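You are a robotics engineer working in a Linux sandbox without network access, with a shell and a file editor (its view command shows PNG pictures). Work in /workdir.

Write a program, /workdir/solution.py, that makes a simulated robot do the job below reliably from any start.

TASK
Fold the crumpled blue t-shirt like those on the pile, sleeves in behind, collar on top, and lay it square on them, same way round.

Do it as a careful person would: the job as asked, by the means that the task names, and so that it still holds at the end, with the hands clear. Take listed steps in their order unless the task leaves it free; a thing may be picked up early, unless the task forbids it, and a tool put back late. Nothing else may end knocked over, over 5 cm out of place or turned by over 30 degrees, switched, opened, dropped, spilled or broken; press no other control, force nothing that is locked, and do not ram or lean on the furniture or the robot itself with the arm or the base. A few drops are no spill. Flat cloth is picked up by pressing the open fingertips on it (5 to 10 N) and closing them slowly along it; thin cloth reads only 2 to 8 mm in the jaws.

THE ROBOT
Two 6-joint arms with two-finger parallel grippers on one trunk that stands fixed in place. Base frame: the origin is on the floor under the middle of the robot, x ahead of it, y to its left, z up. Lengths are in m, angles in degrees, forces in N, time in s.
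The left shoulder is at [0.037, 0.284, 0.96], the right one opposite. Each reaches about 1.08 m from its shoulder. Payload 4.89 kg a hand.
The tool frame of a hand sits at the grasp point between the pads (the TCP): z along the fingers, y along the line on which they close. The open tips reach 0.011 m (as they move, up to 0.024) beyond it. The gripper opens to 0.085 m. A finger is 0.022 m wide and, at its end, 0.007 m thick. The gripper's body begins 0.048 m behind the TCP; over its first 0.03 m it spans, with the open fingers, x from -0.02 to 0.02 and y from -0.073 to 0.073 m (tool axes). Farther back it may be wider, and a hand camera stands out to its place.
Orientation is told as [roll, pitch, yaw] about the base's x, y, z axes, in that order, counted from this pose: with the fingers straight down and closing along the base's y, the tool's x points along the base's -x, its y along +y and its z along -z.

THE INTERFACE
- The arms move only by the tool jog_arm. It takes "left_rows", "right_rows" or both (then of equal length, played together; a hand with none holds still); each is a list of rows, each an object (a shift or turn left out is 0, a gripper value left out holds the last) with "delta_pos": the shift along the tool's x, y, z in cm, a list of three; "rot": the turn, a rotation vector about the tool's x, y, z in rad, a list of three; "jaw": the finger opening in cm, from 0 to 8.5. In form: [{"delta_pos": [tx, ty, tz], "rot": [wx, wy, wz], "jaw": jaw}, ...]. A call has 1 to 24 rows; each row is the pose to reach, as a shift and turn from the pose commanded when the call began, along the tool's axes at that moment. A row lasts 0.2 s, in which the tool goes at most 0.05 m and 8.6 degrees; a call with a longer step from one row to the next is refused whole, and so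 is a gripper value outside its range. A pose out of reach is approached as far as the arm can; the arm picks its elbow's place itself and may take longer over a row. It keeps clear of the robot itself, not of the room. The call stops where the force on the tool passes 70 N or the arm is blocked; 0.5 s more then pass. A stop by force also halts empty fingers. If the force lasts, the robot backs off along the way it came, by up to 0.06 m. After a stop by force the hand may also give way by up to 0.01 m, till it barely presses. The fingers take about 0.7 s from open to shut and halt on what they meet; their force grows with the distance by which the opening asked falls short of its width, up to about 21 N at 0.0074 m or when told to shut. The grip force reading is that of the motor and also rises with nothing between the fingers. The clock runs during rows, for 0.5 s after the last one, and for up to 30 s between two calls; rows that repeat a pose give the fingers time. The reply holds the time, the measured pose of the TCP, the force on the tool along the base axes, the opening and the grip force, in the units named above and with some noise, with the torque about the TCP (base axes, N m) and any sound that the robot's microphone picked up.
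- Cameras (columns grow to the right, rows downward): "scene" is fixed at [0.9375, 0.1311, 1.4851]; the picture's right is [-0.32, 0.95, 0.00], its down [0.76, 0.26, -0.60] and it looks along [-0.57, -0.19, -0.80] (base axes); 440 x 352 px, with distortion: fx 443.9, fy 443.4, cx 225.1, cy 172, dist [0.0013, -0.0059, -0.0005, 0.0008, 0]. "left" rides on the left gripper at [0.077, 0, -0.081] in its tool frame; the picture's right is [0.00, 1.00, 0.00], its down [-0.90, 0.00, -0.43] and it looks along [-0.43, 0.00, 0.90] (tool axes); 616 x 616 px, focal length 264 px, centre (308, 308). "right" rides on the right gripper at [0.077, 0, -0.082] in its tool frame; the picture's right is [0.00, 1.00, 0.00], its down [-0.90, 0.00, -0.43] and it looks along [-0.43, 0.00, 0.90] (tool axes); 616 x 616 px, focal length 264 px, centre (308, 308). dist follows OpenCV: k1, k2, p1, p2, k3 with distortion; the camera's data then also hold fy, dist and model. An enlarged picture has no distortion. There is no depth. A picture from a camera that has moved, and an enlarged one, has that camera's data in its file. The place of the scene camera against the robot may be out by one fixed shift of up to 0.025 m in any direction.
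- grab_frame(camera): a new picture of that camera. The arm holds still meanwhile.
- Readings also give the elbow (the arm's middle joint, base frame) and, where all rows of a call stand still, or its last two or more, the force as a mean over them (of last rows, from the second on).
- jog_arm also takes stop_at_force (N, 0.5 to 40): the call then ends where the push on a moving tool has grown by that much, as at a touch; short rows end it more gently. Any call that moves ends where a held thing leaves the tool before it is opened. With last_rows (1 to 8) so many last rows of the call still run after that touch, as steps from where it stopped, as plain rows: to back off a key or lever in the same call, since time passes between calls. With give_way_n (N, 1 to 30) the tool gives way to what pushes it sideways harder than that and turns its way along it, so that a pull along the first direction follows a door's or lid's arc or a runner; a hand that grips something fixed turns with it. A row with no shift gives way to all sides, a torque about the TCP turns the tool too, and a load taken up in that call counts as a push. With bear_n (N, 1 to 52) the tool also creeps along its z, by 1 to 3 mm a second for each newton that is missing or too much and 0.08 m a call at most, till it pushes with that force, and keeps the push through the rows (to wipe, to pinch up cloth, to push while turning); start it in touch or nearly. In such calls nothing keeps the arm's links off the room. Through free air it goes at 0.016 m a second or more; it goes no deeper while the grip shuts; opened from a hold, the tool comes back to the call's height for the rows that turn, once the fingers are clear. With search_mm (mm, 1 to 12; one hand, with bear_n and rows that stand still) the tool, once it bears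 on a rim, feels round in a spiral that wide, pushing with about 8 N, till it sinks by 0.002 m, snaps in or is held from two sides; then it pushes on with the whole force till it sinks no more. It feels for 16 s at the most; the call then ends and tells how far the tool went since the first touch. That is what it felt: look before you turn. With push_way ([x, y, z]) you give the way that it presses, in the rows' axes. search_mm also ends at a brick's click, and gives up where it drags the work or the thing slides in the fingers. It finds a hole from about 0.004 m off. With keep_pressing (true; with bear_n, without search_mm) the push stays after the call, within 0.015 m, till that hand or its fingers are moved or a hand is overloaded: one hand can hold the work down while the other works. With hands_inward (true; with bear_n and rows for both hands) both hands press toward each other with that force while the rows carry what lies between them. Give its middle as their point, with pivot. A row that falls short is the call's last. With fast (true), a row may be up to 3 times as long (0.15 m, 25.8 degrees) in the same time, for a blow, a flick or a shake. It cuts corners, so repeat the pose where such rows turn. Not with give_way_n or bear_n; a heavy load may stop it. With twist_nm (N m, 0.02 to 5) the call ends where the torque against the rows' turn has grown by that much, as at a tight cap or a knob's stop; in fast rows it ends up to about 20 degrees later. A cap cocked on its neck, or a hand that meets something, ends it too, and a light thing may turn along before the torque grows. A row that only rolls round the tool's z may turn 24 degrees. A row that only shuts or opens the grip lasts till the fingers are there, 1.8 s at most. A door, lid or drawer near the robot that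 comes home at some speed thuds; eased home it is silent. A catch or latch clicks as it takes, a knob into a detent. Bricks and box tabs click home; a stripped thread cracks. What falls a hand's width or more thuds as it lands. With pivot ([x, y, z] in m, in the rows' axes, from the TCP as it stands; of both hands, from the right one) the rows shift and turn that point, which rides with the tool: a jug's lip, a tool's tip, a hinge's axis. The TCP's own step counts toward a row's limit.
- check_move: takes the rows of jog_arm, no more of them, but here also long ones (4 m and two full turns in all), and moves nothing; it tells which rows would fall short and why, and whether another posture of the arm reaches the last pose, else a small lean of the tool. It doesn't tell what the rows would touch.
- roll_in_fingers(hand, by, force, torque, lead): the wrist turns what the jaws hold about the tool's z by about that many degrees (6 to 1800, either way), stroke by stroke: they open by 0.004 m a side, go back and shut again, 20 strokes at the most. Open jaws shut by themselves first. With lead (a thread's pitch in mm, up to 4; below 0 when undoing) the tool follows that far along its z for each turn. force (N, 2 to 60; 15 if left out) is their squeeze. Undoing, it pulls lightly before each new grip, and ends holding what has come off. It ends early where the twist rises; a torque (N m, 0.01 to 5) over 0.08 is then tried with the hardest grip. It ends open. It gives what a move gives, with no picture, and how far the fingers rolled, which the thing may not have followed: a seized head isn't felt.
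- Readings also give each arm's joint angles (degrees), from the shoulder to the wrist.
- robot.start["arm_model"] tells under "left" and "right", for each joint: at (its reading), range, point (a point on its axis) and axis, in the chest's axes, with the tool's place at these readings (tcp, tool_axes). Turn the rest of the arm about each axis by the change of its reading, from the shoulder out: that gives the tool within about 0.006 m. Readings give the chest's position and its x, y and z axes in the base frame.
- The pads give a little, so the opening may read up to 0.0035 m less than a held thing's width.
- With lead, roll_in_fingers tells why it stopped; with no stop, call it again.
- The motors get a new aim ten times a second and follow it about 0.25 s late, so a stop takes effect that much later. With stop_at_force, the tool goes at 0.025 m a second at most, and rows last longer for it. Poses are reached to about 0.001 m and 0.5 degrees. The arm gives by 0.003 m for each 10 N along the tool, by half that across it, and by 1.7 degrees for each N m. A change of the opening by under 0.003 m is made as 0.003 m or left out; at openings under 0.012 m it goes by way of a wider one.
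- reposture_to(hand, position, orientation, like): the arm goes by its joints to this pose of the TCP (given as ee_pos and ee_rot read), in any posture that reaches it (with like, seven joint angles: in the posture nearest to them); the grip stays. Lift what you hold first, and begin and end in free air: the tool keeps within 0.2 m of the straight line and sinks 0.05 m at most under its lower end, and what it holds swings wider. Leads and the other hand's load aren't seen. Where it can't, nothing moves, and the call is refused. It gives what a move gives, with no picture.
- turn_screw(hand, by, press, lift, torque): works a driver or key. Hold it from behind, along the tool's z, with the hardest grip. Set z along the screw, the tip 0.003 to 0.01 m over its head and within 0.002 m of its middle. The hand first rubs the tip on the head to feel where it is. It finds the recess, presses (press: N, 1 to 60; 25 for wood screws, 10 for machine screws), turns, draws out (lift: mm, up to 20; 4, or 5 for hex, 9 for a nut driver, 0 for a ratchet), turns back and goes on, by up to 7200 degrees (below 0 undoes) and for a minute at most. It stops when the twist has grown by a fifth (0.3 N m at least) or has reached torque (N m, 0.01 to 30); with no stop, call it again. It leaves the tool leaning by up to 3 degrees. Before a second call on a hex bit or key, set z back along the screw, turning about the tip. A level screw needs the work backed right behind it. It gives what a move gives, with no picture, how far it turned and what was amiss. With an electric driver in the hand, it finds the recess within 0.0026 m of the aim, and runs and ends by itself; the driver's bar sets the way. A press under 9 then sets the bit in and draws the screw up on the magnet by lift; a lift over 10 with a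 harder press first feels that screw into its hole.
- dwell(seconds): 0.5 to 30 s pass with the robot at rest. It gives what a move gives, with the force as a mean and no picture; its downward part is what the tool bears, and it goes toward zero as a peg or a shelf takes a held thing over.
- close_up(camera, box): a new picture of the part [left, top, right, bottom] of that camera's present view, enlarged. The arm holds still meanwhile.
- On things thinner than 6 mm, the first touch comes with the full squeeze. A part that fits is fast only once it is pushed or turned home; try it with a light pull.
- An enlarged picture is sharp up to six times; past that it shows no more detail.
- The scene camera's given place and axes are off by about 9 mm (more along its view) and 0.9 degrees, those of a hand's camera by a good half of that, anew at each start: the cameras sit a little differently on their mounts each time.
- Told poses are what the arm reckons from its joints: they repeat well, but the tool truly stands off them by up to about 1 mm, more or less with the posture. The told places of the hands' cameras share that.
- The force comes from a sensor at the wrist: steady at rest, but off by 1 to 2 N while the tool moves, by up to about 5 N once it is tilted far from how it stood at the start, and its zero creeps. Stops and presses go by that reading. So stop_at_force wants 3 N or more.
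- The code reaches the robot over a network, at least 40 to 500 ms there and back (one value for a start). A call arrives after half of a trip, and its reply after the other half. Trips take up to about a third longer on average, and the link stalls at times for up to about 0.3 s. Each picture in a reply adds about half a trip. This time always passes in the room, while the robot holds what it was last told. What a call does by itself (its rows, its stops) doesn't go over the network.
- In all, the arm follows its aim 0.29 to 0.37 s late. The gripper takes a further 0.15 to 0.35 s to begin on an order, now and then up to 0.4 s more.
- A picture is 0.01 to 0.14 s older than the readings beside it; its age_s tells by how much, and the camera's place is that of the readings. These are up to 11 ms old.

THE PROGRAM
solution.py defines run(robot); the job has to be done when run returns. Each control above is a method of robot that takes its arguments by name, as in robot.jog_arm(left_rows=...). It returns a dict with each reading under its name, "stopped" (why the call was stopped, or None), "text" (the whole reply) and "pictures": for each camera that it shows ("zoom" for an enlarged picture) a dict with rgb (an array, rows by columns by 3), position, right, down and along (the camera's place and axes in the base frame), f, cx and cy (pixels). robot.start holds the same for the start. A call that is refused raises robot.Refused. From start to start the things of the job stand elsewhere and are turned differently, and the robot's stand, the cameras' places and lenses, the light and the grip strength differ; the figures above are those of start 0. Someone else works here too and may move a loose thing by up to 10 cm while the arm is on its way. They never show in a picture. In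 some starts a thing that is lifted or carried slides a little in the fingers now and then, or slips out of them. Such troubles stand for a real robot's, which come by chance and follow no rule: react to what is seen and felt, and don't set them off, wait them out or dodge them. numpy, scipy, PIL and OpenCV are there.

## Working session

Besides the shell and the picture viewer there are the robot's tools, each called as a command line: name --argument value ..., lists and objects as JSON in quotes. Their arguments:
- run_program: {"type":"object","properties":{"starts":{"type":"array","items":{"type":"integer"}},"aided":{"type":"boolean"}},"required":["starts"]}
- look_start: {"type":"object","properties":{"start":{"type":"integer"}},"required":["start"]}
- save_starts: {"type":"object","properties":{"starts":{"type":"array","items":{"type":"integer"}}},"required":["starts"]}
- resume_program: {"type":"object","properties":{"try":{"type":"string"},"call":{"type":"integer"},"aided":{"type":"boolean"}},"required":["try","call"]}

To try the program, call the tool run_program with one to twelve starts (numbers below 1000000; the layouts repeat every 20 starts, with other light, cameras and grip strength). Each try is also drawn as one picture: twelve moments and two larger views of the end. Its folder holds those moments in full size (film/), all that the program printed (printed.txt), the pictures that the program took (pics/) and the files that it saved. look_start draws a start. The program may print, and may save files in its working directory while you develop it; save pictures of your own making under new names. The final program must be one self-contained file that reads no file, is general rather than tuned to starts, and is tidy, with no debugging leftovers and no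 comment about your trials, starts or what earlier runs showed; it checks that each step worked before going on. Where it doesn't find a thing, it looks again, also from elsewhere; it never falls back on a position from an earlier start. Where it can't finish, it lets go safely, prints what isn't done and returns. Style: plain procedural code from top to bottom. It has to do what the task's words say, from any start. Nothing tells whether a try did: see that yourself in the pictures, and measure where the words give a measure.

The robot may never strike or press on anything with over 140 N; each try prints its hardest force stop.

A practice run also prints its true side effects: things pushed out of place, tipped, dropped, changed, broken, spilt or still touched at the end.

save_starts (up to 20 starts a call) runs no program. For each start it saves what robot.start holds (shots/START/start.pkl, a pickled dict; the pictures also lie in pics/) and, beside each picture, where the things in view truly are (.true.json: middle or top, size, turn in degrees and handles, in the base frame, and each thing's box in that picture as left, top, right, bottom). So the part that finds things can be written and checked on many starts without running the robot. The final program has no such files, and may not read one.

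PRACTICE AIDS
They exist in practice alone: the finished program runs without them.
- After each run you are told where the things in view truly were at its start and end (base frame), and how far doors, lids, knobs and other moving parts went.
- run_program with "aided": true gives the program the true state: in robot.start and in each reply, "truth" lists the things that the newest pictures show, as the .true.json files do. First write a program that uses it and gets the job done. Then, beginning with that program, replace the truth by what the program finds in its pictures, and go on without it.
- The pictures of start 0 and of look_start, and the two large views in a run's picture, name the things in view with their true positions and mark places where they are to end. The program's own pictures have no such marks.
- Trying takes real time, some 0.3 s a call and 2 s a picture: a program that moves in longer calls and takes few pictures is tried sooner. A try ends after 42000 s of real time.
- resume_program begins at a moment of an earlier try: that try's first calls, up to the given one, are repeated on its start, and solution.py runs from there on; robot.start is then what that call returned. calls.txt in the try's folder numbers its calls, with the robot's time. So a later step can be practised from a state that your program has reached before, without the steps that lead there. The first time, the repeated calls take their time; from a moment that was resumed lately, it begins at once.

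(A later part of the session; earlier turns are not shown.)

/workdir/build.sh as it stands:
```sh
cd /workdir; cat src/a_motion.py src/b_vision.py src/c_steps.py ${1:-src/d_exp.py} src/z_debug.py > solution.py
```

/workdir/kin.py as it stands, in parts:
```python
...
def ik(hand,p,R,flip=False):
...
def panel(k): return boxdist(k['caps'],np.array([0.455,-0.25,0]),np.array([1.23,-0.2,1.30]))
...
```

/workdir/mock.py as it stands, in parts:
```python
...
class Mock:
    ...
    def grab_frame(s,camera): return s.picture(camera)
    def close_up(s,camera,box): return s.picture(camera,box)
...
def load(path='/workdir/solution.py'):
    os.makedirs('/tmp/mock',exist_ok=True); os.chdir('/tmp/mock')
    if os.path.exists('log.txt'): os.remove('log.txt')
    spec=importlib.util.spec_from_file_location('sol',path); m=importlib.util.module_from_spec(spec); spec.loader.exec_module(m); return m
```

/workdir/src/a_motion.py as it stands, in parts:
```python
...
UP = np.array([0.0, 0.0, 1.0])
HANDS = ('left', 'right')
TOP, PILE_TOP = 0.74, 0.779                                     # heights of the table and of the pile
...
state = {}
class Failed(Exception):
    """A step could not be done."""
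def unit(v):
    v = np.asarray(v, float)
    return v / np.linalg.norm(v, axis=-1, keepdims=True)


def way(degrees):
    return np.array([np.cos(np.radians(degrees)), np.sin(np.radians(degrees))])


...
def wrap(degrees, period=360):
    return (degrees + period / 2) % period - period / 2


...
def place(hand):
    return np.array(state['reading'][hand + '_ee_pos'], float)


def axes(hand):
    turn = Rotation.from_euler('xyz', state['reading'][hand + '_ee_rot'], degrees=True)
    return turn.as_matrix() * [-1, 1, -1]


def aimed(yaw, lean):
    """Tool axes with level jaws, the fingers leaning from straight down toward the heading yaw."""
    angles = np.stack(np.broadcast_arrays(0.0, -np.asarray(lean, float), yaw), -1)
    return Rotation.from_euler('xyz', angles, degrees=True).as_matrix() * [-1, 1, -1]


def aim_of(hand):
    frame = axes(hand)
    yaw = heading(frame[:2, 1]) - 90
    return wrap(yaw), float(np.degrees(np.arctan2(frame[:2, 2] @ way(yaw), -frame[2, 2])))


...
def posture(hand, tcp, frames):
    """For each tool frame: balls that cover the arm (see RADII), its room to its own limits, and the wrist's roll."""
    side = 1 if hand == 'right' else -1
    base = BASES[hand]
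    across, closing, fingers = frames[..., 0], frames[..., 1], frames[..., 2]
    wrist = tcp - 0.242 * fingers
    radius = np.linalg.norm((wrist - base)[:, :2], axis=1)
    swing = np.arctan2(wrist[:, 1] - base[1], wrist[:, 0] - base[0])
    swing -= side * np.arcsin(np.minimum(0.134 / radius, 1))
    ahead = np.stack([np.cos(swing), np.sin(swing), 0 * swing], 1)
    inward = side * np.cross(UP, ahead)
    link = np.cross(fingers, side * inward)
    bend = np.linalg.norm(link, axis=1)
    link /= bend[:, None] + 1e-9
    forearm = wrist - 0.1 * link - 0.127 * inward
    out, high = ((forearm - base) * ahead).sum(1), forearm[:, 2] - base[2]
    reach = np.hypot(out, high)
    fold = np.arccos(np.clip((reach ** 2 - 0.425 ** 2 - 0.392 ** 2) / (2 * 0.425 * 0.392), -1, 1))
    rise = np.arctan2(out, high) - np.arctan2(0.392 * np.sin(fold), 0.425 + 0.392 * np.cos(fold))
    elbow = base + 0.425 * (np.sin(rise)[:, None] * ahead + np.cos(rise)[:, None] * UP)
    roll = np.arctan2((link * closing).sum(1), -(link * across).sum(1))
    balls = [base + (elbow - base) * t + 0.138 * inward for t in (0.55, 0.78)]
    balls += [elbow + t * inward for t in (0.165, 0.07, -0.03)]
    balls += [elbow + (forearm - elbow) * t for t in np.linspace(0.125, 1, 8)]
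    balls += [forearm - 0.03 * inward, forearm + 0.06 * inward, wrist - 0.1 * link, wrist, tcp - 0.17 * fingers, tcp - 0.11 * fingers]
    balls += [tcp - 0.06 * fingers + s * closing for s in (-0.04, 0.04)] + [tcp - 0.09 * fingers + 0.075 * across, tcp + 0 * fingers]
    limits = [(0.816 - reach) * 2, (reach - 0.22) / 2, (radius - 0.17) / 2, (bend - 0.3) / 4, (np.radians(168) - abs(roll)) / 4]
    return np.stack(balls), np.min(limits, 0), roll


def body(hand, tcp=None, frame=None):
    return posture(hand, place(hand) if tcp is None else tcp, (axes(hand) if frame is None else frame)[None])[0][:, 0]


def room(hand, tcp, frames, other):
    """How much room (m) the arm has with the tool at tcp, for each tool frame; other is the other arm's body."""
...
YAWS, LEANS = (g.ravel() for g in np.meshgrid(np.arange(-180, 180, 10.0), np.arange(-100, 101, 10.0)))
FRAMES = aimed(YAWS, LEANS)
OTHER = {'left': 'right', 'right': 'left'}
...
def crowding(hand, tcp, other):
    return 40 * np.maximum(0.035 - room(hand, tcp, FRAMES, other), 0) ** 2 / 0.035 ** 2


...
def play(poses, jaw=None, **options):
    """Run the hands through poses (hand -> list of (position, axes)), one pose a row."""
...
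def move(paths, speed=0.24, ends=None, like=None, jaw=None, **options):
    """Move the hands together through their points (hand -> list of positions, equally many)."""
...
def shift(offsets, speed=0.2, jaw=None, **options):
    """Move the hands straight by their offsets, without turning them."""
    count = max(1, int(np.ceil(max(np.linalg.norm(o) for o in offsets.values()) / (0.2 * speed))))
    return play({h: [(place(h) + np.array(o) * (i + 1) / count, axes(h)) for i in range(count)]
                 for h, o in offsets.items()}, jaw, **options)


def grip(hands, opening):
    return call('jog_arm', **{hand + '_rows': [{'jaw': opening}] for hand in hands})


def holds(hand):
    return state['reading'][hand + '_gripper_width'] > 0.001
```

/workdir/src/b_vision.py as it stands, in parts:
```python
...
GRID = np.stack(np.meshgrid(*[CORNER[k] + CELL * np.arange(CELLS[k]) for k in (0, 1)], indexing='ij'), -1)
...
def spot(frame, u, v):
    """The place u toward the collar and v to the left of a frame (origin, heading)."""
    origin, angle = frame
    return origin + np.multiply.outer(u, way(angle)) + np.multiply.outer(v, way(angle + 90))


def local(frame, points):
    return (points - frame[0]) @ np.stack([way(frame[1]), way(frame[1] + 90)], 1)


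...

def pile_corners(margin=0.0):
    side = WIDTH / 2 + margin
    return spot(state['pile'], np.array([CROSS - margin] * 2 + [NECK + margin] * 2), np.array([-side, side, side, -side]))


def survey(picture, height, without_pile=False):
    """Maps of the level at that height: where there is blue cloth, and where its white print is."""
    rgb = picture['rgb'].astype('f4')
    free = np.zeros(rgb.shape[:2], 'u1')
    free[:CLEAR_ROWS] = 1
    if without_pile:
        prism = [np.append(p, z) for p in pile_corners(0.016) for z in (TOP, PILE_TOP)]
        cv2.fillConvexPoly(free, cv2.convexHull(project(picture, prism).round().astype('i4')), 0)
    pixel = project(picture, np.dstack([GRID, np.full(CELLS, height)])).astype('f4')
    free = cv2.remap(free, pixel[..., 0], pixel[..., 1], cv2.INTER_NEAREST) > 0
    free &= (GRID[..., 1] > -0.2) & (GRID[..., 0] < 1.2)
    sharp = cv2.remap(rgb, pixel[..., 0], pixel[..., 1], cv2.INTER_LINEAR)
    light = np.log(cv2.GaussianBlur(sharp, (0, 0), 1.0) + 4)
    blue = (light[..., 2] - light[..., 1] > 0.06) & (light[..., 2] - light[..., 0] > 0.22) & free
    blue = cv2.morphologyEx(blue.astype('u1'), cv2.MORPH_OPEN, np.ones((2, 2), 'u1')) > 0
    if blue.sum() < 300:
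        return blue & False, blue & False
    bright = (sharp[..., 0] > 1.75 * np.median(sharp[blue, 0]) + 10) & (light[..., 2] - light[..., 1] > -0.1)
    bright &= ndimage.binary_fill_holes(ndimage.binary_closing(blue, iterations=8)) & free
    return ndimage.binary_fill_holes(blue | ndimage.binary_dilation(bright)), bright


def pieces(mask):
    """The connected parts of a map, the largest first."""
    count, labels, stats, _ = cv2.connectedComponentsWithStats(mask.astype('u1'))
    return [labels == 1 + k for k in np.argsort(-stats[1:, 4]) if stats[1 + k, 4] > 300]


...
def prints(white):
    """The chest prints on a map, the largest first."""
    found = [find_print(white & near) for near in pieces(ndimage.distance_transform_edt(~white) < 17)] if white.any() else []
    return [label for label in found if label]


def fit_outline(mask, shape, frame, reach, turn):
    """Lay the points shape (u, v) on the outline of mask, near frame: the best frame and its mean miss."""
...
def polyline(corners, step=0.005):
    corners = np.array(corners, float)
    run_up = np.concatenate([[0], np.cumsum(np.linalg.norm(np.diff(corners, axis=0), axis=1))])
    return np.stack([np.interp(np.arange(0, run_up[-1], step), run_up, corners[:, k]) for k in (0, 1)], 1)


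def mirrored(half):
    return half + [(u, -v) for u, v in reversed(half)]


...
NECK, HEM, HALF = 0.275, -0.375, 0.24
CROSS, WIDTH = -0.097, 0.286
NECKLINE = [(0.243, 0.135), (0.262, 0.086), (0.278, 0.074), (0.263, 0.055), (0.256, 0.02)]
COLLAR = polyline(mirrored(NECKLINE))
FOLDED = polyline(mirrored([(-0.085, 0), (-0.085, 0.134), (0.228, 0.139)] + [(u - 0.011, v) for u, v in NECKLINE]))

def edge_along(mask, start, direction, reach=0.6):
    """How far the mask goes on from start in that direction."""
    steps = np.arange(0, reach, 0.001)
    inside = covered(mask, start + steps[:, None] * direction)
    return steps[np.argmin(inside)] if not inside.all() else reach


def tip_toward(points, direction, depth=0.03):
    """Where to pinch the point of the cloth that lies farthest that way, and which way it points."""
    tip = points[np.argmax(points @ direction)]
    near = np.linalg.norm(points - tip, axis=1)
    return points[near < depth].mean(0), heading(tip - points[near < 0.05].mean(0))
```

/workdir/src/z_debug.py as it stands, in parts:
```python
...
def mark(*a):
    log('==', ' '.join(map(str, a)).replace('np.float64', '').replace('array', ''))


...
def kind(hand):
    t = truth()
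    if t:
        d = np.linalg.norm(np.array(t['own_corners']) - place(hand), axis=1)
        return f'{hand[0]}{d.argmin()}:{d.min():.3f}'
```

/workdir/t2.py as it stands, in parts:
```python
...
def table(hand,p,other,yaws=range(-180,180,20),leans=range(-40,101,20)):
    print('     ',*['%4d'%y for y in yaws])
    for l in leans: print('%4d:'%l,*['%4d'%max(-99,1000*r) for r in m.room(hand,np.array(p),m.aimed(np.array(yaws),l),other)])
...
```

```bash
cd /workdir && cp src/c_steps.py src/c_steps_008.py && python3 - <<'EOF'
s=open('src/b_vision.py').read()
s=s.replace('''def pile_corners(margin=0.0):
    side = WIDTH / 2 + margin
    return spot(state['pile'], np.array([CROSS - margin] * 2 + [NECK + margin] * 2), np.array([-side, side, side, -side]))''',
'''def pile_corners(margin=0.0):
    return spot(state['pile'], *(np.array([[-1, -1], [-1, 1], [1, 1], [1, -1]]) * (PILE_HALF + margin)).T)''')
s=s.replace("pile_corners(0.016)","pile_corners(0.02)")
s=s.replace("CROSS, WIDTH = -0.097, 0.286","MIDDLE, PILE_HALF = 0.089, np.array([0.174, 0.136])")
s=s.replace("COLLAR = polyline(mirrored(NECKLINE))","COLLAR = polyline(mirrored(NECKLINE))\nSHOULDER = polyline([(0.12, 0.33), (0.213, 0.205)] + NECKLINE + [(u, -v) for u, v in NECKLINE[:0:-1]])")
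open('src/b_vision.py','w').write(s)
EOF
cat > src/c_steps.py <<'EOF'


def look(hand):
    picture = state['robot'].grab_frame(camera=hand)['pictures'][hand]
    mark('picture', state.update(n=state['n'] + 1) or state['n'])
    return picture


def view_from(xy, height, lean=0):
    """A picture from the left hand's camera, held over xy."""
    target = np.array([xy[0], xy[1] - 0.077, height])
    rise = place('left') + max(0.0, min(0.1, height - place('left')[2])) * UP
    move({'left': [rise, target]}, speed=0.45, ends={'left': (-90, lean)}, jaw=8.5)
    return look('left')


def note_pile(frame):
    state['pile'] = frame
    state['pile_box'] = np.append(pile_corners().min(0), TOP), np.append(pile_corners().max(0), PILE_TOP)


def find_pile():
    """Measure the middle and the heading of the pile, from straight above it."""
    guess = state['pile'][0] if 'pile' in state else np.array([0.72, 0.55])
    for offset, height in (((0, 0), 1.22), ((0, 0), 1.4), ((0.1, 0.2), 1.35), ((0, -0.2), 1.35)):
        over = guess + offset
        for _ in range(2):
            cloth, white = survey(view_from(over, height), PILE_TOP)
            fits = [fit_outline(cloth, FOLDED, label['frame'], 0.015, 4) for label in prints(white)]
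            mark('pile', [(np.round(spot(f, MIDDLE, 0), 3), round(f[1], 1), round(miss, 4)) for f, miss in fits])
            frames = [(spot(frame, MIDDLE, 0), frame[1]) for frame, miss in fits if miss < 0.009]
            if not frames:
                break
            frame = min(frames, key=lambda f: np.linalg.norm(f[0] - guess))
            if np.abs(frame[0] - over).max() < 0.08:
                return note_pile(frame)
            over, height = frame[0], 1.22
    raise Failed('the pile is not to be found')


def find_cloth(level=TOP + 0.006):
    """The maps of the shirt and of its print, seen from above the free part of the table."""
    for over, height, lean in (((0.68, 0.24), 1.28, 11), ((0.72, 0.4), 1.45, 0), ((0.72, 0.75), 1.45, 0)):
        cloth, white = survey(view_from(over, height, lean), level, without_pile=True)
        if pieces(cloth):
            return pieces(cloth)[0], white & pieces(cloth)[0]
    raise Failed('the shirt is not to be found')


# ---------------------------------------------------------------- handling cloth

OUTWARD = {'left': (-25, 35), 'right': (55, 45)}      # aims that keep the two arms apart


def at(xy, z):
    return np.append(xy, z)


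def pinch_aims(spots):
    """Aims with room for the hands at their spots (hand -> point, heading, yaw wished), leaning little."""
    costs = {}
    for hand, (point, along, yaw) in spots.items():
        other = body(OTHER[hand]) + (9 if OTHER[hand] in spots else 0)
        costs[hand] = crowding(hand, point, other) + (LEANS / 15) ** 2 + (wrap(YAWS - along, 180) / 20) ** 2
        costs[hand] += (wrap(YAWS - aim_of(hand)[0]) / 120) ** 2 if yaw is None else (wrap(YAWS - yaw) / 60) ** 2
    chosen = {hand: cost.argmin() for hand, cost in costs.items()}
    if len(spots) == 2:
        lefts = np.argsort(costs['left'])[:16]
        pairs = np.array([costs['left'][k] + costs['right'] + sum(
            crowding('right', spots['right'][0] + d * UP, body('left', spots['left'][0] + d * UP, FRAMES[k])) for d in (0, 0.06)) for k in lefts])
        chosen = {'left': lefts[pairs.min(1).argmin()], 'right': pairs.min(0).argmin()}
    bodies = {hand: body(hand, spots[hand][0], FRAMES[chosen[hand]]) if hand in spots else body(hand) for hand in HANDS}
    if any(room(hand, spots[hand][0], FRAMES[[k]], bodies[OTHER[hand]])[0] < 0.005 for hand, k in chosen.items()):
        raise Failed('the cloth lies out of reach')
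    return {hand: (YAWS[k], LEANS[k]) for hand, k in chosen.items()}


def ground(xy):
    """The height of the table or the pile at xy."""
    return PILE_TOP if (np.abs(local(state['pile'], xy)) < PILE_HALF + 0.015).all() else TOP


def pinch(spots, opening=3.5, depth=0.0, force=4, lift=0.04):
    """Pinch up the cloth at the spots (hand -> xy, heading that the jaws close across, yaw wished or None)."""
    points = {hand: at(xy, ground(xy)) for hand, (xy, _, _) in spots.items()}
    aims = pinch_aims({hand: (points[hand] + 0.025 * UP, along, yaw) for hand, (_, along, yaw) in spots.items()})
    frames = {hand: aimed(*aim) for hand, aim in aims.items()}
    touch = {hand: points[hand] - 0.0235 * f[:, 2] + 0.011 * abs(f[2, 0]) * UP for hand, f in frames.items()}
    move({hand: [p + (0.07 + depth) * UP, p + (0.012 + depth) * UP] for hand, p in touch.items()},
         speed=0.4, ends=aims, like=aims, jaw=opening)
    for hand in spots:
        play({hand: [(touch[hand] + d * UP, frames[hand]) for d in np.arange(0.008 + depth, -0.0081, -0.004)]}, stop_at_force=force)
        mark('pinch', hand, np.round(points[hand], 3), aims[hand], 'z %.4f' % (place(hand)[2] - touch[hand][2]))
    grip(spots, 0)
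    shift({hand: lift * UP for hand in spots}, speed=0.1)
    if not all(holds(hand) for hand in spots):
        raise Failed('the fingers caught no cloth')


def release(*hands):
    grip(hands, 2.5)
    shift({hand: 0.06 * UP - 0.04 * axes(hand)[:, 2] for hand in hands}, speed=0.24)


def stretch(limit):
    """Draw the right hand away from the left until the cloth is taut; the distance between the hands then."""
    gap = place('left') - place('right')
    move({'right': [place('left') - unit(gap) * limit]}, speed=0.1, stop_at_force=3)
    span = np.linalg.norm(place('left') - place('right'))
    mark('span', round(span, 3), kind('left'), kind('right'))
    return span


def carry(lefts, rights, span, **options):
    """Move the left hand through its points and the right through its (y, z), span nearer to the robot."""
    lefts, rights = np.array(lefts, float), np.array(rights, float)
    x = lefts[:, 0] - np.sqrt(span ** 2 - ((lefts[:, 1:] - rights) ** 2).sum(1))
    move({'left': lefts, 'right': np.c_[x, rights]}, like=OUTWARD, **options)


def set_down(ends, aims):
    """Places of the hands with these aims that bring the held cloth to its ends."""
    return {hand: ends[hand] - 0.015 * aimed(*aims[hand])[:, 2] for hand in ends}


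def rest_right():
    move({'right': [(0.29, -0.16, 1.08)]}, speed=0.45, like={'right': (20, 0)})


def park():
    """Bring the right hand round the near edge of the panel."""
    here = place('right')
    if here[0] > 0.43 and here[1] > -0.38:
        shift({'right': [0, -0.38 - here[1], 0]})
    shift({'right': [0.32 - here[0], 0, 0]})
    move({'right': [(0.28, -0.2, 1.1)]}, speed=0.45, ends={'right': (20, 0)})


# ---------------------------------------------------------------- the pile

WORKPLACE = np.array([0.612, 0.41]), 4.0


def push_pile(axis, distance, turn, stoop):
    """Push the pile with the open left fingers along its length (axis 0) or width (1), turning it on the way."""
    origin, angle = state['pile']
    course = angle + 90 * axis + 180 * (distance < 0)
    aside = np.clip(-0.029 * np.radians(turn) / abs(distance), -0.07, 0.07)
    shares = np.linspace(0, 1, 1 + int(np.ceil(max(abs(distance) / 0.015, abs(turn) / 3))))
    frames = [(origin + s * abs(distance) * way(course + turn / 2), course + s * turn) for s in shares]
    path = np.array([at(spot(f, -PILE_HALF[axis] - 0.013, aside), TOP + 0.02) for f in frames])
    back = at(-0.025 * way(course), 0)
    flips, leans = (g.ravel() for g in np.meshgrid([0, 180], np.arange(-40, 61, 10)))
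    leans = np.where(flips, -leans, leans)
    rooms = np.min([room('left', p, aimed(f[1] + flips, leans), body('right')) for p, f in
                    ((path[0] + back, frames[0]), (path[0] + 0.1 * UP, frames[0]), (path[-1], frames[-1]))], 0)
    best = np.argmax(1000 * np.minimum(rooms, 0.015) - (np.where(flips, -leans, leans) - stoop) ** 2 / 400 - abs(wrap(course + flips + 60)) / 200)
    aim = course + flips[best], leans[best]
    mark('push', axis, round(distance, 3), round(turn, 1), np.round(aim), round(rooms[best], 3))
    if rooms[best] < 0:
        raise Failed('the pile lies out of reach')
    move({'left': [path[0] + back + 0.1 * UP, path[0] + back + 0.06 * UP]}, speed=0.45, ends={'left': aim}, like={'left': aim}, jaw=8.5)
    poses = [(path[0] + back + z * UP, aimed(*aim)) for z in (0.035, 0.012, 0)] + [(path[0] + back / 2, aimed(*aim))]
    poses += [(p, aimed(f[1] + flips[best], leans[best])) for p, f in zip(path, frames)]
    poses += [(path[-1] + k * back + z * UP, poses[-1][1]) for k, z in ((0, 0), (0.6, 0), (1, 0.03), (1, 0.07))]
    play({'left': poses})
    note_pile((frames[-1][0], angle + turn))


def slide_pile(goal, find, stoop, axes_in_turn):
    """Push the pile to the goal frame, looking after each round."""
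    for _ in range(3):
        for axis in axes_in_turn:
            error, turn = local(state['pile'], goal[0]), wrap(goal[1] - state['pile'][1])
            if abs(error[axis]) > 0.01:
                push_pile(axis, error[axis], np.clip(turn * abs(error[axis]) / np.abs(error).sum(), *np.array([-120, 120]) * abs(error[axis])), stoop)
        find()
        if np.abs(local(state['pile'], goal[0])).max() < 0.015:
            return
    raise Failed('the pile does not slide to its place')


# ---------------------------------------------------------------- the job

def take_diagonal(xy, along):
    """Hang the shirt from the left hand's pinch at xy, and take the point that hangs lowest with the right."""
    pinch({'left': (xy, along, -30)}, opening=3)
    move({'left': [(0.6, 0.16, 1.2), (0.52, 0.18, 1.56)], 'right': [place('right'), (0.3, -0.22, 1.12)]}, speed=0.32)
    move({'left': [(0.64, 0.2, 1.41), (0.97, 0.27, 1.02)], 'right': [place('right'), (0.42, 0.1, 1.1)]}, ends={'right': (30, 15)})
    tail = pieces(survey(look('right'), TOP + 0.006, without_pile=True)[0])
    if not tail:
        raise Failed('the end of the hanging shirt is not to be seen')
    pinch({'right': (*tip_toward(GRID[tail[0]], way(205)), 40)})


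def lay_diagonal():
    """Stretch the shirt between the hands and draw it onto the table, so that its far shoulder lies free."""
    carry([(0.96, 0.3, 1.08), (0.94, 0.38, 1.2)], [(0.13, 0.95), (0.14, 1.18)], 0.6, speed=0.32)
    span = stretch(0.78) - 0.02
    carry([(0.95, 0.47, 1.3)], [(0.22, 1.28)], span)
    carry([(0.96, 0.2, 1.12), (0.975, -0.09, 0.85)], [(0.02, 1.1), (-0.14, 0.93)], span, speed=0.3)
    release('left')


def take_shoulder(v):
    cloth = find_cloth()[0]
    points = GRID[cloth]
    frame, miss = fit_outline(cloth, SHOULDER, (np.array([0.59, -0.08]), 45.0), 0.09, 18)
    mark('shoulder', np.round(frame[0], 3), round(frame[1], 1), round(miss, 4))
    if v % 2:
        xy = tip_toward(points[points[:, 0] > 0.425], way(frame[1] + 95), 0.04)[0]
    else:
        edge = spot(frame, 0.213, 0.205)
        edge = points[np.linalg.norm(points - edge - 0.03 * way(frame[1] + 30), axis=1).argmin()]
        xy = points[np.linalg.norm(points - edge, axis=1) < 0.04].mean(0)
    pinch({'left': (xy, 0, 0)})


def lay_side(v):
    """Hang the shirt by one side and draw it onto the table."""
    carry([(0.8, 0.25, 1.15)], [(0.1, 1.15)], 0.44, speed=0.32)
    span = stretch(0.66) - 0.012
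    far = 0.33 + span * (0.985 if v % 2 else 1)
    if v % 2:
        carry([(far - 0.02, 0.35, 1.4), (far, 0.54, 1.44)], [(0.25, 1.31), (0.46, 1.31)], span, speed=0.3)
        carry([(far, 0.22, 1.1), (far, -0.12, 0.78)], [(0.22, 1.04), (-0.025, 0.78)], span)
    else:
        carry([(far - 0.02, 0.38, 1.33), (far, 0.55, 1.35)], [(0.2, 1.3), (0.45, 1.28)], span, speed=0.3)
        carry([(far, 0.25, 1.05), (far, 0.0, 0.78)], [(0.2, 1.02), (-0.025, 0.78)], span)
    release(*HANDS)
    rest_right()


def find_front(over, level):
    """The map of the cloth and the frame of the shirt's print, seen from above."""
    cloth, white = survey(view_from(over, level + 0.5), level)
    labels = [label for label in prints(white) if label['width'] > 0.12]
    if not labels:
        raise Failed('the print does not show')
    label = labels[0]
    collar, miss = fit_outline(cloth, COLLAR, label['frame'], 0.03, 12)
    mark('front', np.round(label['frame'][0], 3), label['frame'][1], {k: round(label[k], 3) for k in ('width', 'height', 'skew')},
         'collar', np.round(local(label['frame'], collar[0]), 3), round(collar[1], 1), round(miss, 4))
    if abs(label['frame'][1]) > 30:
        raise Failed('the shirt lies askew')
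    return cloth, label['frame']


CROSS, FOLD, FAR = -0.088, 0.122, 0.165


def fold_hem(cloth, frame):
    """Lift the shirt by its cross fold and lay it on the pile, over its own lower part."""
    right = min(0.21, edge_along(cloth, spot(frame, CROSS, 0), way(frame[1] - 90)) - 0.02)
    pinch({'left': (spot(frame, CROSS, 0.19), frame[1] + 90, -90), 'right': (spot(frame, CROSS, -right), frame[1] + 90, 70)}, depth=0.006)
    sides, pile = {'left': 0.195, 'right': -right}, state['pile']
    near = -PILE_HALF[0] + 0.003
    like = {'left': (-90, 0), 'right': (70, 30)}
    move({hand: [at(0.6 * place(hand)[:2] + 0.4 * spot(pile, near + 0.3, v), 1.0), at(spot(pile, near + 0.3, v), PILE_TOP + 0.4),
                 at(spot(pile, near + 0.39, v), PILE_TOP + 0.385)] for hand, v in sides.items()}, like=like)
    look('scene')
    aims = pinch_aims({hand: (at(spot(pile, near, v), PILE_TOP + 0.03), pile[1] + 90, like[hand][0]) for hand, v in sides.items()})
    ends = set_down({hand: at(spot(pile, near, v), PILE_TOP + 0.012) for hand, v in sides.items()}, aims)
    move({hand: [ends[hand] + at(0.04 * way(pile[1]), 0.02), ends[hand]] for hand in HANDS}, speed=0.18, ends=aims, like=like)
    release(*HANDS)
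    rest_right()


def fold_side(side, v):
    """Lift one fold line of the shirt on the pile until the sleeve hangs free, and lay it down over the sleeve."""
    pile = state['pile']
    cloth, frame = find_front(pile[0], PILE_TOP + 0.01)
    far = FAR + (0, 0.015, -0.015)[v // 2 % 3]
    stations = {'left': far, 'right': max(CROSS + 0.022, local(frame, spot(pile, -PILE_HALF[0] + 0.022, side * FOLD))[0])}
    across = 90 if v < 6 else 0
    yaws = {'left': -90 if across else -20, 'right': 80 if across else 30}
    pinch({hand: (spot(frame, u, side * (FOLD - (0 if across else 0.004))), frame[1] + across, yaws[hand]) for hand, u in stations.items()},
          opening=3, depth=0.014, force=5, lift=0.03)
    like = {hand: aim_of(hand) for hand in HANDS}
    along = {hand: u - CROSS - PILE_HALF[0] - 0.005 for hand, u in stations.items()}
    move({hand: [at(spot(pile, u, side * 0.03), PILE_TOP + 0.19), at(spot(pile, u, -side * 0.09), PILE_TOP + 0.25)] for hand, u in along.items()},
         speed=0.18, like=like)
    look('left')
    aims = pinch_aims({hand: (at(spot(pile, u, side * FOLD), PILE_TOP + 0.04), pile[1] + across, like[hand][0]) for hand, u in along.items()})
    ends = set_down({hand: at(spot(pile, u, side * (FOLD + 0.004)), PILE_TOP + 0.022) for hand, u in along.items()}, aims)
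    move({hand: [ends[hand] + at(-0.04 * side * way(pile[1] + 90), 0.035), ends[hand]] for hand in HANDS}, speed=0.15, ends=aims, like=like)
    release(*HANDS)
    rest_right()


def find_stack():
    frame = find_front(state['pile'][0], PILE_TOP + 0.02)[1]
    note_pile((spot(frame, MIDDLE, 0), frame[1]))
EOF
cat > src/d_exp.py <<'EOF'


def run(robot):
    state.update(robot=robot, reading=robot.start, n=0)
    xs = [0.5912, 0.5376, 0.5919, 0.6207, 0.5693, 0.5316, 0.6429, 0.533, 0.5365, 0.5884, 0.5279, 0.5452]
    v = int(np.argmin(np.abs(np.array(xs) - place('left')[0])))
    park()
    find_pile()
    home = state['pile']
    slide_pile(WORKPLACE, find_pile, 0, (1, 0))
    take_diagonal(*tip_toward(GRID[find_cloth()[0]], way(100)))
    lay_diagonal()
    take_shoulder(v)
    lay_side(v)
    fold_hem(*find_front((0.72, 0.22), TOP + 0.008))
    fold_side(-1, v)
    fold_side(1, v)
    find_stack()
    state['robot'].close_up(camera='left', box=[128, 0, 488, 360])
    slide_pile(home, find_stack, 45, (1, 0))
EOF
cat > t1.py <<'EOF'
import mock, numpy as np, sys, inspect
W=(230,230,240)
def dry(case,home,verbose):
    m=mock.load()
    def poly(fr,pts): return m.spot(fr,*np.array(pts,float).T)
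    def label(fr,z): return [(poly(fr,[(-.01,-.093),(-.01,.093),(.01,.093),(.01,-.093)]),z,W),(poly(fr,[(.025,-.012),(.025,.012),(.123,.025),(.123,-.025)]),z,W)]
    top=[(0,.24),(-.01,.285),(.13,.35),(.215,.205)]+m.NECKLINE
    def scene(s):
        names=[f.function for f in inspect.stack()]
        p=m.state.get('pile',home); pf=(m.spot(p,-0.089,0),p[1]); base=[(m.spot(pf,*m.FOLDED.T),0.779,mock.BLUE)]; out=base+label(pf,0.779)
        def tri(tip,d):
            tip=np.array(tip); d=m.way(d); e=np.array([-d[1],d[0]]); return [([tip,tip+0.2*d+0.1*e,tip+0.2*d-0.1*e],0.745,mock.BLUE)]
        if 'find_stack' in names: return out
        if 'find_pile' in names: return out
        if 'take_diagonal' in names: return tri((0.56,0.04),25)+out
        if 'take_shoulder' in names: return [([(0.40,-0.18),(0.91,-0.18),(0.9,-0.08),(0.845,0.03),(0.856,0.05),(0.79,0.09),(0.75,0.163),(0.73,0.16),(0.6,0.195),(0.44,0.226),(0.41,0.08)],0.745,mock.BLUE)]+out
        if 'fold_side' in names: return base+[(poly(pf,m.mirrored([(-.088,0),(-.088,.24)]+top)),0.789,mock.BLUE)]+label(pf,0.789)
        if 'find_front' in names:
            fr=(np.array([0.715,0.2]),0.); return out+[(poly(fr,m.mirrored([(-.31,0),(-.31,.24)]+top)),0.746,mock.BLUE)]+label(fr,0.746)
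        return tri((0.69,0.06),270)+out
    r=mock.Mock(case,scene,verbose=verbose)
    m.run(r); print('case',case,'think %.0f t %.0f'%(r.think,r.t)); 
    L=open('log.txt').read()
    print(''.join(l for l in open('log.txt') if not l.startswith('#') and 'picture' not in l and (verbose or 'Traceback' in L or 'tight' in l)),end='')
if __name__=='__main__':
    piles=[(np.array([0.7,0.515]),-3.),(np.array([0.69,0.6]),14.),(np.array([0.69,0.55]),3.)]
    for k,c in enumerate(map(int,sys.argv[2:])): dry(c,piles[c%3],k<int(sys.argv[1]))
EOF
sh build.sh && python3 -W ignore t1.py 1 0 1 7 8 2>&1 | cut -c1-170
```

```text
1 t=2 3 r[ 0.32 -0.23  1.06](0,0) BAD {'right panel': (0.008, 0)}
2 t=3 3 r[ 0.28 -0.2   1.1 ](20,0) 
3 t=5 7 l[0.72 0.47 1.22](-90,0) 
5 t=8 6 l[0.69 0.69 0.82](-93,0) 
6 t=12 17 l[0.68 0.58 0.83](-89,0) 
7 t=15 8 l[0.91 0.43 0.82](1,0) 
8 t=18 15 l[0.82 0.43 0.83](4,0) 
9 t=21 7 l[0.61 0.32 1.22](-90,0) 
11 t=23 4 l[0.68 0.16 1.28](-90,11) 
13 t=26 7 l[0.69 0.04 0.78](-80,0) 
14 t=28 5 l[0.69 0.04 0.76](-80,0) 
15 t=31 1 l[0.69 0.04 0.76](-80,0) 
16 t=32 2 l[0.69 0.04 0.8 ](-80,0) 
17 t=35 13 l[0.52 0.18 1.56](-70,50) r[ 0.3  -0.22  1.12](20,0) 
18 t=39 15 l[0.97 0.27 1.02](-70,40) r[0.42 0.1  1.1 ](30,15) 
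20 t=42 7 r[0.57 0.05 0.78](-10,30) 
21 t=45 5 r[0.57 0.05 0.76](-10,30) 
22 t=47 1 r[0.57 0.05 0.76](-10,30) 
23 t=48 2 r[0.57 0.05 0.8 ](-10,30) 
24 t=51 9 l[0.94 0.38 1.2 ](-30,40) r[0.39 0.14 1.18](50,40) 
25 t=54 5 r[0.3  0.1  1.18](50,40) 
26 t=55 4 l[0.95 0.47 1.3 ](-30,50) r[0.32 0.22 1.28](50,40) 
27 t=59 13 l[ 0.98 -0.09  0.85](-30,50) r[ 0.3  -0.14  0.93](50,0) 
28 t=61 1 l[ 0.98 -0.09  0.85](-30,50) 
29 t=62 2 l[ 0.95 -0.07  0.94](-30,50) 
30 t=65 8 l[0.68 0.16 1.28](-90,11) 
32 t=68 10 l[0.62 0.18 0.78](0,0) 
33 t=71 5 l[0.62 0.18 0.76](0,0) 
34 t=73 1 l[0.62 0.18 0.76](0,0) 
35 t=75 2 l[0.62 0.18 0.8 ](0,0) 
36 t=77 7 l[0.8  0.25 1.15](-20,30) r[0.39 0.1  1.15](50,40) 
37 t=80 7 r[0.27 0.06 1.15](50,40) 
38 t=83 10 l[0.89 0.55 1.35](20,60) r[0.34 0.45 1.28](120,90) BAD {'arms': (-0.006, 9)}
39 t=88 23 l[ 0.89 -0.    0.78](-20,30) r[ 0.33 -0.03  0.78](60,10) BAD {'arms': (-0.002, 0)}
40 t=91 1 l[ 0.89 -0.    0.78](-20,30) r[ 0.33 -0.03  0.78](60,10) 
41 t=92 3 l[0.87 0.01 0.87](-20,30) r[ 0.33 -0.03  0.88](60,10) 
42 t=94 4 r[ 0.29 -0.16  1.08](30,0) 
43 t=96 8 l[0.72 0.14 1.25](-90,0) 
45 t=100 11 l[0.63 0.39 0.82](-90,0) r[0.62 0.01 0.78](110,-50) BAD {'right panel': (-0.005, 4)}
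46 t=103 6 l[0.63 0.39 0.8 ](-90,0) 
47 t=106 6 r[0.62 0.01 0.76](110,-50) 
48 t=108 1 l[0.63 0.39 0.8 ](-90,0) r[0.62 0.01 0.76](110,-50) 
49 t=109 2 l[0.63 0.39 0.84](-90,0) r[0.62 0.01 0.8 ](110,-50) 
50 t=113 16 l[0.82 0.61 1.16](-90,-10) r[0.85 0.21 1.16](180,-70) BAD {'right panel': (0.014, 15)}
52 t=119 21 l[0.43 0.59 0.81](-90,0) r[0.46 0.18 0.81](90,0) 
53 t=121 1 l[0.43 0.59 0.81](-90,0) r[0.46 0.18 0.81](90,0) 
54 t=123 3 l[0.43 0.59 0.91](-90,0) r[0.46 0.18 0.91](90,0) 
55 t=125 7 r[ 0.29 -0.16  1.08](30,10) 
56 t=127 6 l[0.61 0.33 1.29](-90,0) 
58 t=130 9 l[0.7  0.29 0.83](-90,10) r[0.47 0.27 0.83](90,10) 
59 t=134 8 l[0.7  0.29 0.8 ](-90,10) 
60 t=137 8 r[0.47 0.27 0.8 ](90,10) 
61 t=139 1 l[0.7  0.29 0.8 ](-90,10) r[0.47 0.27 0.8 ](90,10) 
62 t=140 2 l[0.7  0.29 0.83](-90,10) r[0.47 0.27 0.83](90,10) 
63 t=143 9 l[0.68 0.5  1.03](-90,10) r[0.46 0.48 1.03](90,40) 
65 t=147 12 l[0.7  0.28 0.82](-90,10) r[0.47 0.27 0.82](90,10) 
66 t=149 1 l[0.7  0.28 0.82](-90,10) r[0.47 0.27 0.82](90,10) 
67 t=151 3 l[0.7  0.29 0.92](-90,10) r[0.47 0.26 0.92](90,10) 
68 t=153 8 r[ 0.29 -0.16  1.08](20,10) 
69 t=155 5 l[0.61 0.33 1.29](-90,0) 
71 t=159 11 l[0.68 0.53 0.83](-90,0) r[0.45 0.5  0.83](70,30) 
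72 t=162 8 l[0.68 0.53 0.8 ](-90,0) 
73 t=165 8 r[0.45 0.5  0.8 ](70,30) 
74 t=167 1 l[0.68 0.53 0.8 ](-90,0) r[0.45 0.5  0.8 ](70,30) 
75 t=169 2 l[0.68 0.53 0.83](-90,0) r[0.45 0.5  0.83](70,30) 
76 t=171 9 l[0.69 0.32 1.03](-90,0) r[0.47 0.3  1.03](70,30) 
78 t=175 11 l[0.68 0.53 0.82](-90,0) r[0.45 0.51 0.81](70,30) 
79 t=177 1 l[0.68 0.53 0.82](-90,0) r[0.45 0.51 0.81](70,30) 
80 t=179 3 l[0.68 0.53 0.92](-90,0) r[0.44 0.49 0.91](70,30) 
81 t=182 10 r[ 0.29 -0.16  1.08](20,0) 
82 t=184 6 l[0.61 0.33 1.3 ](-90,0) 
85 t=187 7 l[0.61 0.23 0.82](-86,-40) 
86 t=191 17 l[0.6  0.34 0.83](-90,-40) 
87 t=194 9 l[0.4  0.53 0.82](0,-10) 
88 t=198 15 l[0.49 0.53 0.83](-3,-10) 
89 t=200 8 l[0.7  0.43 1.3 ](-90,0) 
case 0 think 8 t 201
== pile [(([0.702, 0.516]), (-3.0), (0.002))]
== push 1 -0.111 4.0 [267.   0.] 0.029
== push 0 -0.088 2.8 [361.   0.] 0.029
== pile [(([0.614, 0.403]), (3.6), (0.002))]
== pinch left [0.692 0.04  0.74 ] ((-80.0), (0.0)) z -0.0080
== pinch right [0.582 0.052 0.74 ] ((-10.0), (30.0)) z -0.0081
== span 0.7 None None
== shoulder [ 0.622 -0.095] 46.8 0.0043
== pinch left [0.616 0.175 0.74 ] ((0.0), (0.0)) z -0.0080
== span 0.568 None None
== tight 0.004 4
== front [0.715 0.2  ] 0.0 {'width': (0.184), 'height': (0.123), 'skew': (0.0)} collar [0.002 0.003] -0.4 0.002
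== pinch left [0.627 0.39  0.779] ((-90.0), (0.0)) z -0.0060
== pinch right [ 0.627 -0.01   0.74 ] ((110.0), (-50.0)) z -0.0060
== tight 0.008 4
== front [0.524 0.397] 3.5 {'width': (0.186), 'height': (0.124), 'skew': (0.001)} collar [0.001 0.003] 3.5 0.002
== pinch left [0.697 0.285 0.779] ((-90.0), (10.0)) z -0.0060
== pinch right [0.47  0.271 0.779] ((90.0), (10.0)) z -0.0061
== front [0.524 0.397] 3.5 {'width': (0.186), 'height': (0.124), 'skew': (0.001)} collar [0.002 0.002] 3.9 0.002
== pinch left [0.682 0.529 0.779] ((-90.0), (0.0)) z -0.0060
== pinch right [0.454 0.515 0.779] ((70.0), (30.0)) z -0.0060
== front [0.527 0.398] 3.5 {'width': (0.18), 'height': (0.12), 'skew': (-0.0)} collar [-0.017  0.001] 3.5 0.0022
== push 1 0.107 -3.5 [274. -40.] 0.015
== push 0 0.089 -2.8 [  0. -10.] 0.028
== front [0.616 0.512] -3.0 {'width': (0.18), 'height': (0.119), 'skew': (-0.0)} collar [-0.018  0.001] -2.6 0.0022
43 t=96 11 l[0.88 0.54 1.44](60,100) r[0.34 0.46 1.31](60,50) BAD {'arms': (-0.063, 5)}
44 t=100 15 l[0.88 0.33 1.22](-19,41) r[0.33 0.3  1.14](111,51) BAD {'arms': (-0.087, 3)}
51 t=115 11 l[0.63 0.39 0.82](-90,0) r[0.62 0.01 0.78](110,-50) BAD {'right panel': (-0.005, 4)}
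case 1 think 9 t 218
== tight 0.003 4
== tight 0.004 4
== tight 0.009 4
43 t=95 11 l[0.88 0.54 1.44](60,100) r[0.34 0.46 1.31](60,50) BAD {'arms': (-0.063, 5)}
44 t=99 15 l[0.88 0.33 1.22](-19,41) r[0.33 0.3  1.14](111,51) BAD {'arms': (-0.087, 3)}
51 t=114 11 l[0.63 0.39 0.82](-90,0) r[0.62 0.01 0.78](110,-50) BAD {'right panel': (-0.005, 4)}
86 t=195 3 l[0.68 0.54 0.92](0,0) r[0.43 0.5  0.9 ](40,40) BAD {'arms': (0.006, 2)}
87 t=198 11 r[ 0.29 -0.16  1.08](20,0) BAD {'arms': (0.012, 0)}
case 7 think 10 t 218
== tight 0.003 4
== tight 0.004 4
== tight 0.009 4
== tight 0.008 4
1 t=2 3 r[ 0.67 -0.38  1.11](0,0) BAD {'right panel': (-0.001, 0)}
39 t=86 10 l[0.89 0.55 1.35](20,60) r[0.34 0.45 1.28](120,90) BAD {'arms': (-0.006, 9)}
40 t=92 23 l[ 0.89 -0.    0.78](-20,30) r[ 0.33 -0.02  0.78](60,10) BAD {'arms': (-0.002, 0)}
46 t=103 11 l[0.63 0.39 0.82](-90,0) r[0.62 0.01 0.78](110,-50) BAD {'right panel': (-0.005, 4)}
81 t=184 3 l[0.69 0.54 0.92](0,0) r[0.42 0.5  0.9 ](40,40) BAD {'arms': (0.002, 2)}
82 t=187 11 r[ 0.29 -0.16  1.08](20,0) BAD {'arms': (0.003, 0)}
case 8 think 9 t 207
== tight 0.004 4
== tight 0.009 4
```

```bash
cd /workdir && cat > t6.py <<'EOF'
import mock,numpy as np,kin
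m=mock.load(); far=np.full((23,3),9.)
for y in (0.41,0.52,0.6):
  for z in (0.76,0.82):
    print(y,z,[int(1000*m.room('left',np.array([0.40,y,z]),m.aimed(0,l)[None],far)[0]) for l in range(-10,61,10)],
      [ (lambda q:None if q is None else int(q['j'][3]))(kin.ik('left',np.array([0.40,y,z]),m.aimed(0,l))) for l in range(-10,61,10)])
EOF
python3 -W ignore t6.py; sed -n 1,60p kin.py
```

```text
0.41 0.76 [22, -1, -25, -47, -65, -70, -67, -75] [142, 149, 156, 163, 168, 169, 166, None]
0.41 0.82 [31, 7, -16, -41, -66, -88, -89, -75] [139, 146, 153, 161, 168, 176, 176, None]
0.52 0.76 [28, 5, -16, -38, -56, -70, -74, -73] [140, 147, 153, 160, 165, 169, 171, 170]
import numpy as np
from scipy.spatial.transform import Rotation as Rot
DOWN=np.diag([-1.,1,-1])
def rpy(r=0,p=0,y=0): return Rot.from_euler('xyz',[r,p,y],degrees=True).as_matrix()@DOWN
Z=np.array([0,0,1.])
def ik(hand,p,R,flip=False):
    s=1 if hand=='right' else -1
    B=np.array([0.06,-0.42*s,0.96]); a=R[:,2]
    W=np.asarray(p,float)-0.242*a; d=W-B; r=np.hypot(d[0],d[1])
    if r<0.135: return None
    phi=np.arctan2(d[1],d[0])-s*np.arcsin(0.134/r)
    h=np.array([np.cos(phi),np.sin(phi),0]); n=s*np.cross(Z,h)
    e=np.cross(np.cross(Z,h),a)*-1
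    m=np.linalg.norm(e); e=e/m*(-1 if flip else 1)
    W1=W-0.1*e-0.127*n
    u,v=(W1-B)@h,(W1-B)[2]; L=np.hypot(u,v)
    c=(L*L-0.425**2-0.392**2)/(2*0.425*0.392)
    if abs(c)>1: return dict(ok=False,L=L)
    j4=np.arccos(c); j2=np.arctan2(u,v)-np.arctan2(0.392*np.sin(j4),0.425+0.392*np.cos(j4))
    E=B+0.425*(np.sin(j2)*h+np.cos(j2)*Z)+0.007*n
    j5=np.degrees(j2+j4)-90+np.degrees(np.arctan2(e[2],e@h))+90
    j6=np.degrees(np.arccos(np.clip(a@n,-1,1)))
    # roll: zero when tool x = -e
    j7=np.degrees(np.arctan2(np.cross(-e,R[:,0])@a,-e@R[:,0]))
    j=np.array([np.degrees(s*phi),np.degrees(j2),0,np.degrees(j4),j5,j6,j7*s])
    caps=[(B+0.138*n,E+0.131*n,0.06),(E-0.03*n,E+0.17*n,0.06),(E,W1,0.045),(W1-0.03*n,W1+0.127*n,0.045),(W1+0.127*n,W+0.02*e,0.045),(W-0.03*a,p-0.09*a,0.045),
          (p-0.06*a-0.05*R[:,1],p-0.06*a+0.05*R[:,1],0.025),(p-0.09*a,p-0.09*a+0.075*R[:,0],0.022),(p-0.04*R[:,1],p+0.04*R[:,1],0.012)]
    return dict(ok=2<j[3]<164 and -66<j5<273,L=L,j=j,caps=caps,sing=m)
def boxdist(caps,lo,hi):
    best=9
    for a,b,r in caps:
        P=a+np.linspace(0,1,25)[:,None]*(b-a)
        d=np.linalg.norm(np.maximum(np.maximum(lo-P,P-hi),0),axis=1).min()-r
        best=min(best,d)
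    return best
def panel(k): return boxdist(k['caps'],np.array([0.455,-0.25,0]),np.array([1.23,-0.2,1.30]))
def table(k): return boxdist(k['caps'][:-1],np.array([0.41,-0.2,0.70]),np.array([1.21,1.0,0.74]))
def armdist(k1,k2):
    t=np.linspace(0,1,15)[:,None]; best=9
    for a,b,r in k1['caps']:
        for c,d,q in k2['caps']:
            best=min(best,np.linalg.norm((a+t*(b-a))[:,None]-(c+t*(d-c))[None],axis=2).min()-r-q)
    return bestTraceback (most recent call last):
  File "/workdir/t6.py", line 6, in <module>
    [ (lambda q:None if q is None else int(q['j'][3]))(kin.ik('left',np.array([0.40,y,z]),m.aimed(0,l))) for l in range(-10,61,10)])
      ~~~~~~~~~~~~~~~~~~~~~~~~~~~~~~~~~~~~~~~~~~~~~~~~^^^^^^^^^^^^^^^^^^^^^^^^^^^^^^^^^^^^^^^^^^^^^^^^^^
  File "/workdir/t6.py", line 6, in <lambda>
    [ (lambda q:None if q is None else int(q['j'][3]))(kin.ik('left',np.array([0.40,y,z]),m.aimed(0,l))) for l in range(-10,61,10)])
                                           ~^^^^^
KeyError: 'j'
```

```bash
cd /workdir && python3 - <<'EOF'
s=open('src/a_motion.py').read()
s=s.replace("(reach - 0.22) / 2","(reach - 0.15) / 2")
open('src/a_motion.py','w').write(s)
s=open('src/c_steps.py').read()
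s=s.replace('''        carry([(far - 0.02, 0.35, 1.4), (far, 0.54, 1.44)], [(0.25, 1.31), (0.46, 1.31)], span, speed=0.3)
        carry([(far, 0.22, 1.1), (far, -0.12, 0.78)], [(0.22, 1.04), (-0.025, 0.78)], span)
    else:
        carry([(far - 0.02, 0.38, 1.33), (far, 0.55, 1.35)], [(0.2, 1.3), (0.45, 1.28)], span, speed=0.3)
        carry([(far, 0.25, 1.05), (far, 0.0, 0.78)], [(0.2, 1.02), (-0.025, 0.78)], span)''',
'''        carry([(far + 0.05, 0.38, 1.39), (far + 0.08, 0.55, 1.39)], [(0.2, 1.27), (0.38, 1.25)], span, speed=0.3)
        carry([(far + 0.03, 0.25, 1.12), (far, -0.12, 0.78)], [(0.2, 1.04), (-0.025, 0.78)], span)
    else:
        carry([(far + 0.02, 0.38, 1.33), (far + 0.06, 0.56, 1.33)], [(0.2, 1.29), (0.39, 1.25)], span, speed=0.3)
        carry([(far + 0.02, 0.25, 1.05), (far, 0.0, 0.78)], [(0.19, 1.02), (-0.025, 0.78)], span)''')
s=s.replace('''    move({hand: [p + (0.07 + depth) * UP, p + (0.012 + depth) * UP] for hand, p in touch.items()},
         speed=0.4, ends=aims, like=aims, jaw=opening)''',
'''    paths = {hand: [p + (0.07 + depth) * UP, p + (0.012 + depth) * UP] for hand, p in touch.items()}
    if 'right' in spots and place('right')[0] < 0.35:
        for hand, p in touch.items():
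            paths[hand].insert(0, (0.42, max(p[1], 0.1), 0.98) if hand == 'right' else (place(hand) + p) / 2 + 0.05 * UP)
    move(paths, speed=0.4, ends=aims, like=aims, jaw=opening)''')
s=s.replace("WORKPLACE = np.array([0.612, 0.41]), 4.0","WORKPLACE = np.array([0.607, 0.405]), 1.0")
s=s.replace("near + 0.39, v)","near + 0.38, v)")
s=s.replace("(path[0] + 0.1 * UP, frames[0])","(path[0] + 0.06 * UP, frames[0])")
open('src/c_steps.py','w').write(s)
EOF
sh build.sh && python3 -W ignore t1.py 0 0 1 7 8 2>&1 | cut -c1-170
```

```text
1 t=2 3 r[ 0.32 -0.23  1.06](0,0) BAD {'right panel': (0.008, 0)}
38 t=83 9 l[0.95 0.56 1.33](0,70) r[0.42 0.39 1.25](110,100) BAD {'arms': (0.001, 8)}
39 t=88 21 l[ 0.89 -0.    0.78](-20,40) r[ 0.33 -0.02  0.78](60,30) BAD {'arms': (0.008, 0)}
case 0 think 7 t 202
== tight 0.008 4
43 t=95 10 l[0.96 0.55 1.39](10,70) r[0.45 0.38 1.25](130,70) BAD {'arms': (0.007, 9)}
case 1 think 8 t 225
43 t=95 10 l[0.96 0.55 1.39](10,70) r[0.45 0.38 1.25](130,70) BAD {'arms': (0.007, 9)}
86 t=194 3 l[0.68 0.53 0.92](0,0) r[0.42 0.51 0.9 ](40,40) BAD {'arms': (0.008, 2)}
87 t=197 11 r[ 0.29 -0.16  1.08](20,0) BAD {'arms': (0.013, 0)}
case 7 think 10 t 226
== tight 0.007 4
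== tight 0.007 4
1 t=2 3 r[ 0.67 -0.38  1.11](0,0) BAD {'right panel': (-0.001, 0)}
39 t=86 9 l[0.95 0.56 1.33](0,70) r[0.42 0.39 1.25](110,100) BAD {'arms': (0.001, 8)}
40 t=91 21 l[0.89 0.   0.78](-20,40) r[ 0.33 -0.03  0.78](60,30) BAD {'arms': (0.008, 0)}
case 8 think 8 t 208
== tight 0.008 4
```

```bash
cd /workdir && sed -i 's/(far + 0.08, 0.55, 1.39)\], \[(0.2, 1.27), (0.38, 1.25)\]/(far + 0.09, 0.54, 1.39)], [(0.2, 1.27), (0.35, 1.25)]/; s/(far + 0.06, 0.56, 1.33)\], \[(0.2, 1.29), (0.39, 1.25)\]/(far + 0.06, 0.54, 1.33)], [(0.2, 1.29), (0.35, 1.25)]/' src/c_steps.py && sh build.sh && python3 -W ignore t1.py 0 0 1 2>&1 | cut -c1-170; grep -l "left the tool" runs/00[5-8]*/log.txt
```

```text
1 t=2 3 r[ 0.32 -0.23  1.06](0,0) BAD {'right panel': (0.008, 0)}
39 t=88 22 l[ 0.89 -0.    0.78](-30,40) r[ 0.33 -0.02  0.78](60,30) BAD {'arms': (0.014, 2)}
case 0 think 7 t 202
43 t=95 9 l[0.97 0.54 1.39](10,80) r[0.46 0.35 1.25](120,70) BAD {'arms': (0.004, 8)}
44 t=101 23 l[ 0.88 -0.12  0.78](-20,40) r[ 0.33 -0.03  0.78](60,30) BAD {'arms': (0.011, 0)}
case 1 think 7 t 224
runs/007_start1/log.txt
runs/007_start11/log.txt
runs/008_start3/log.txt
runs/008_start6/log.txt
```

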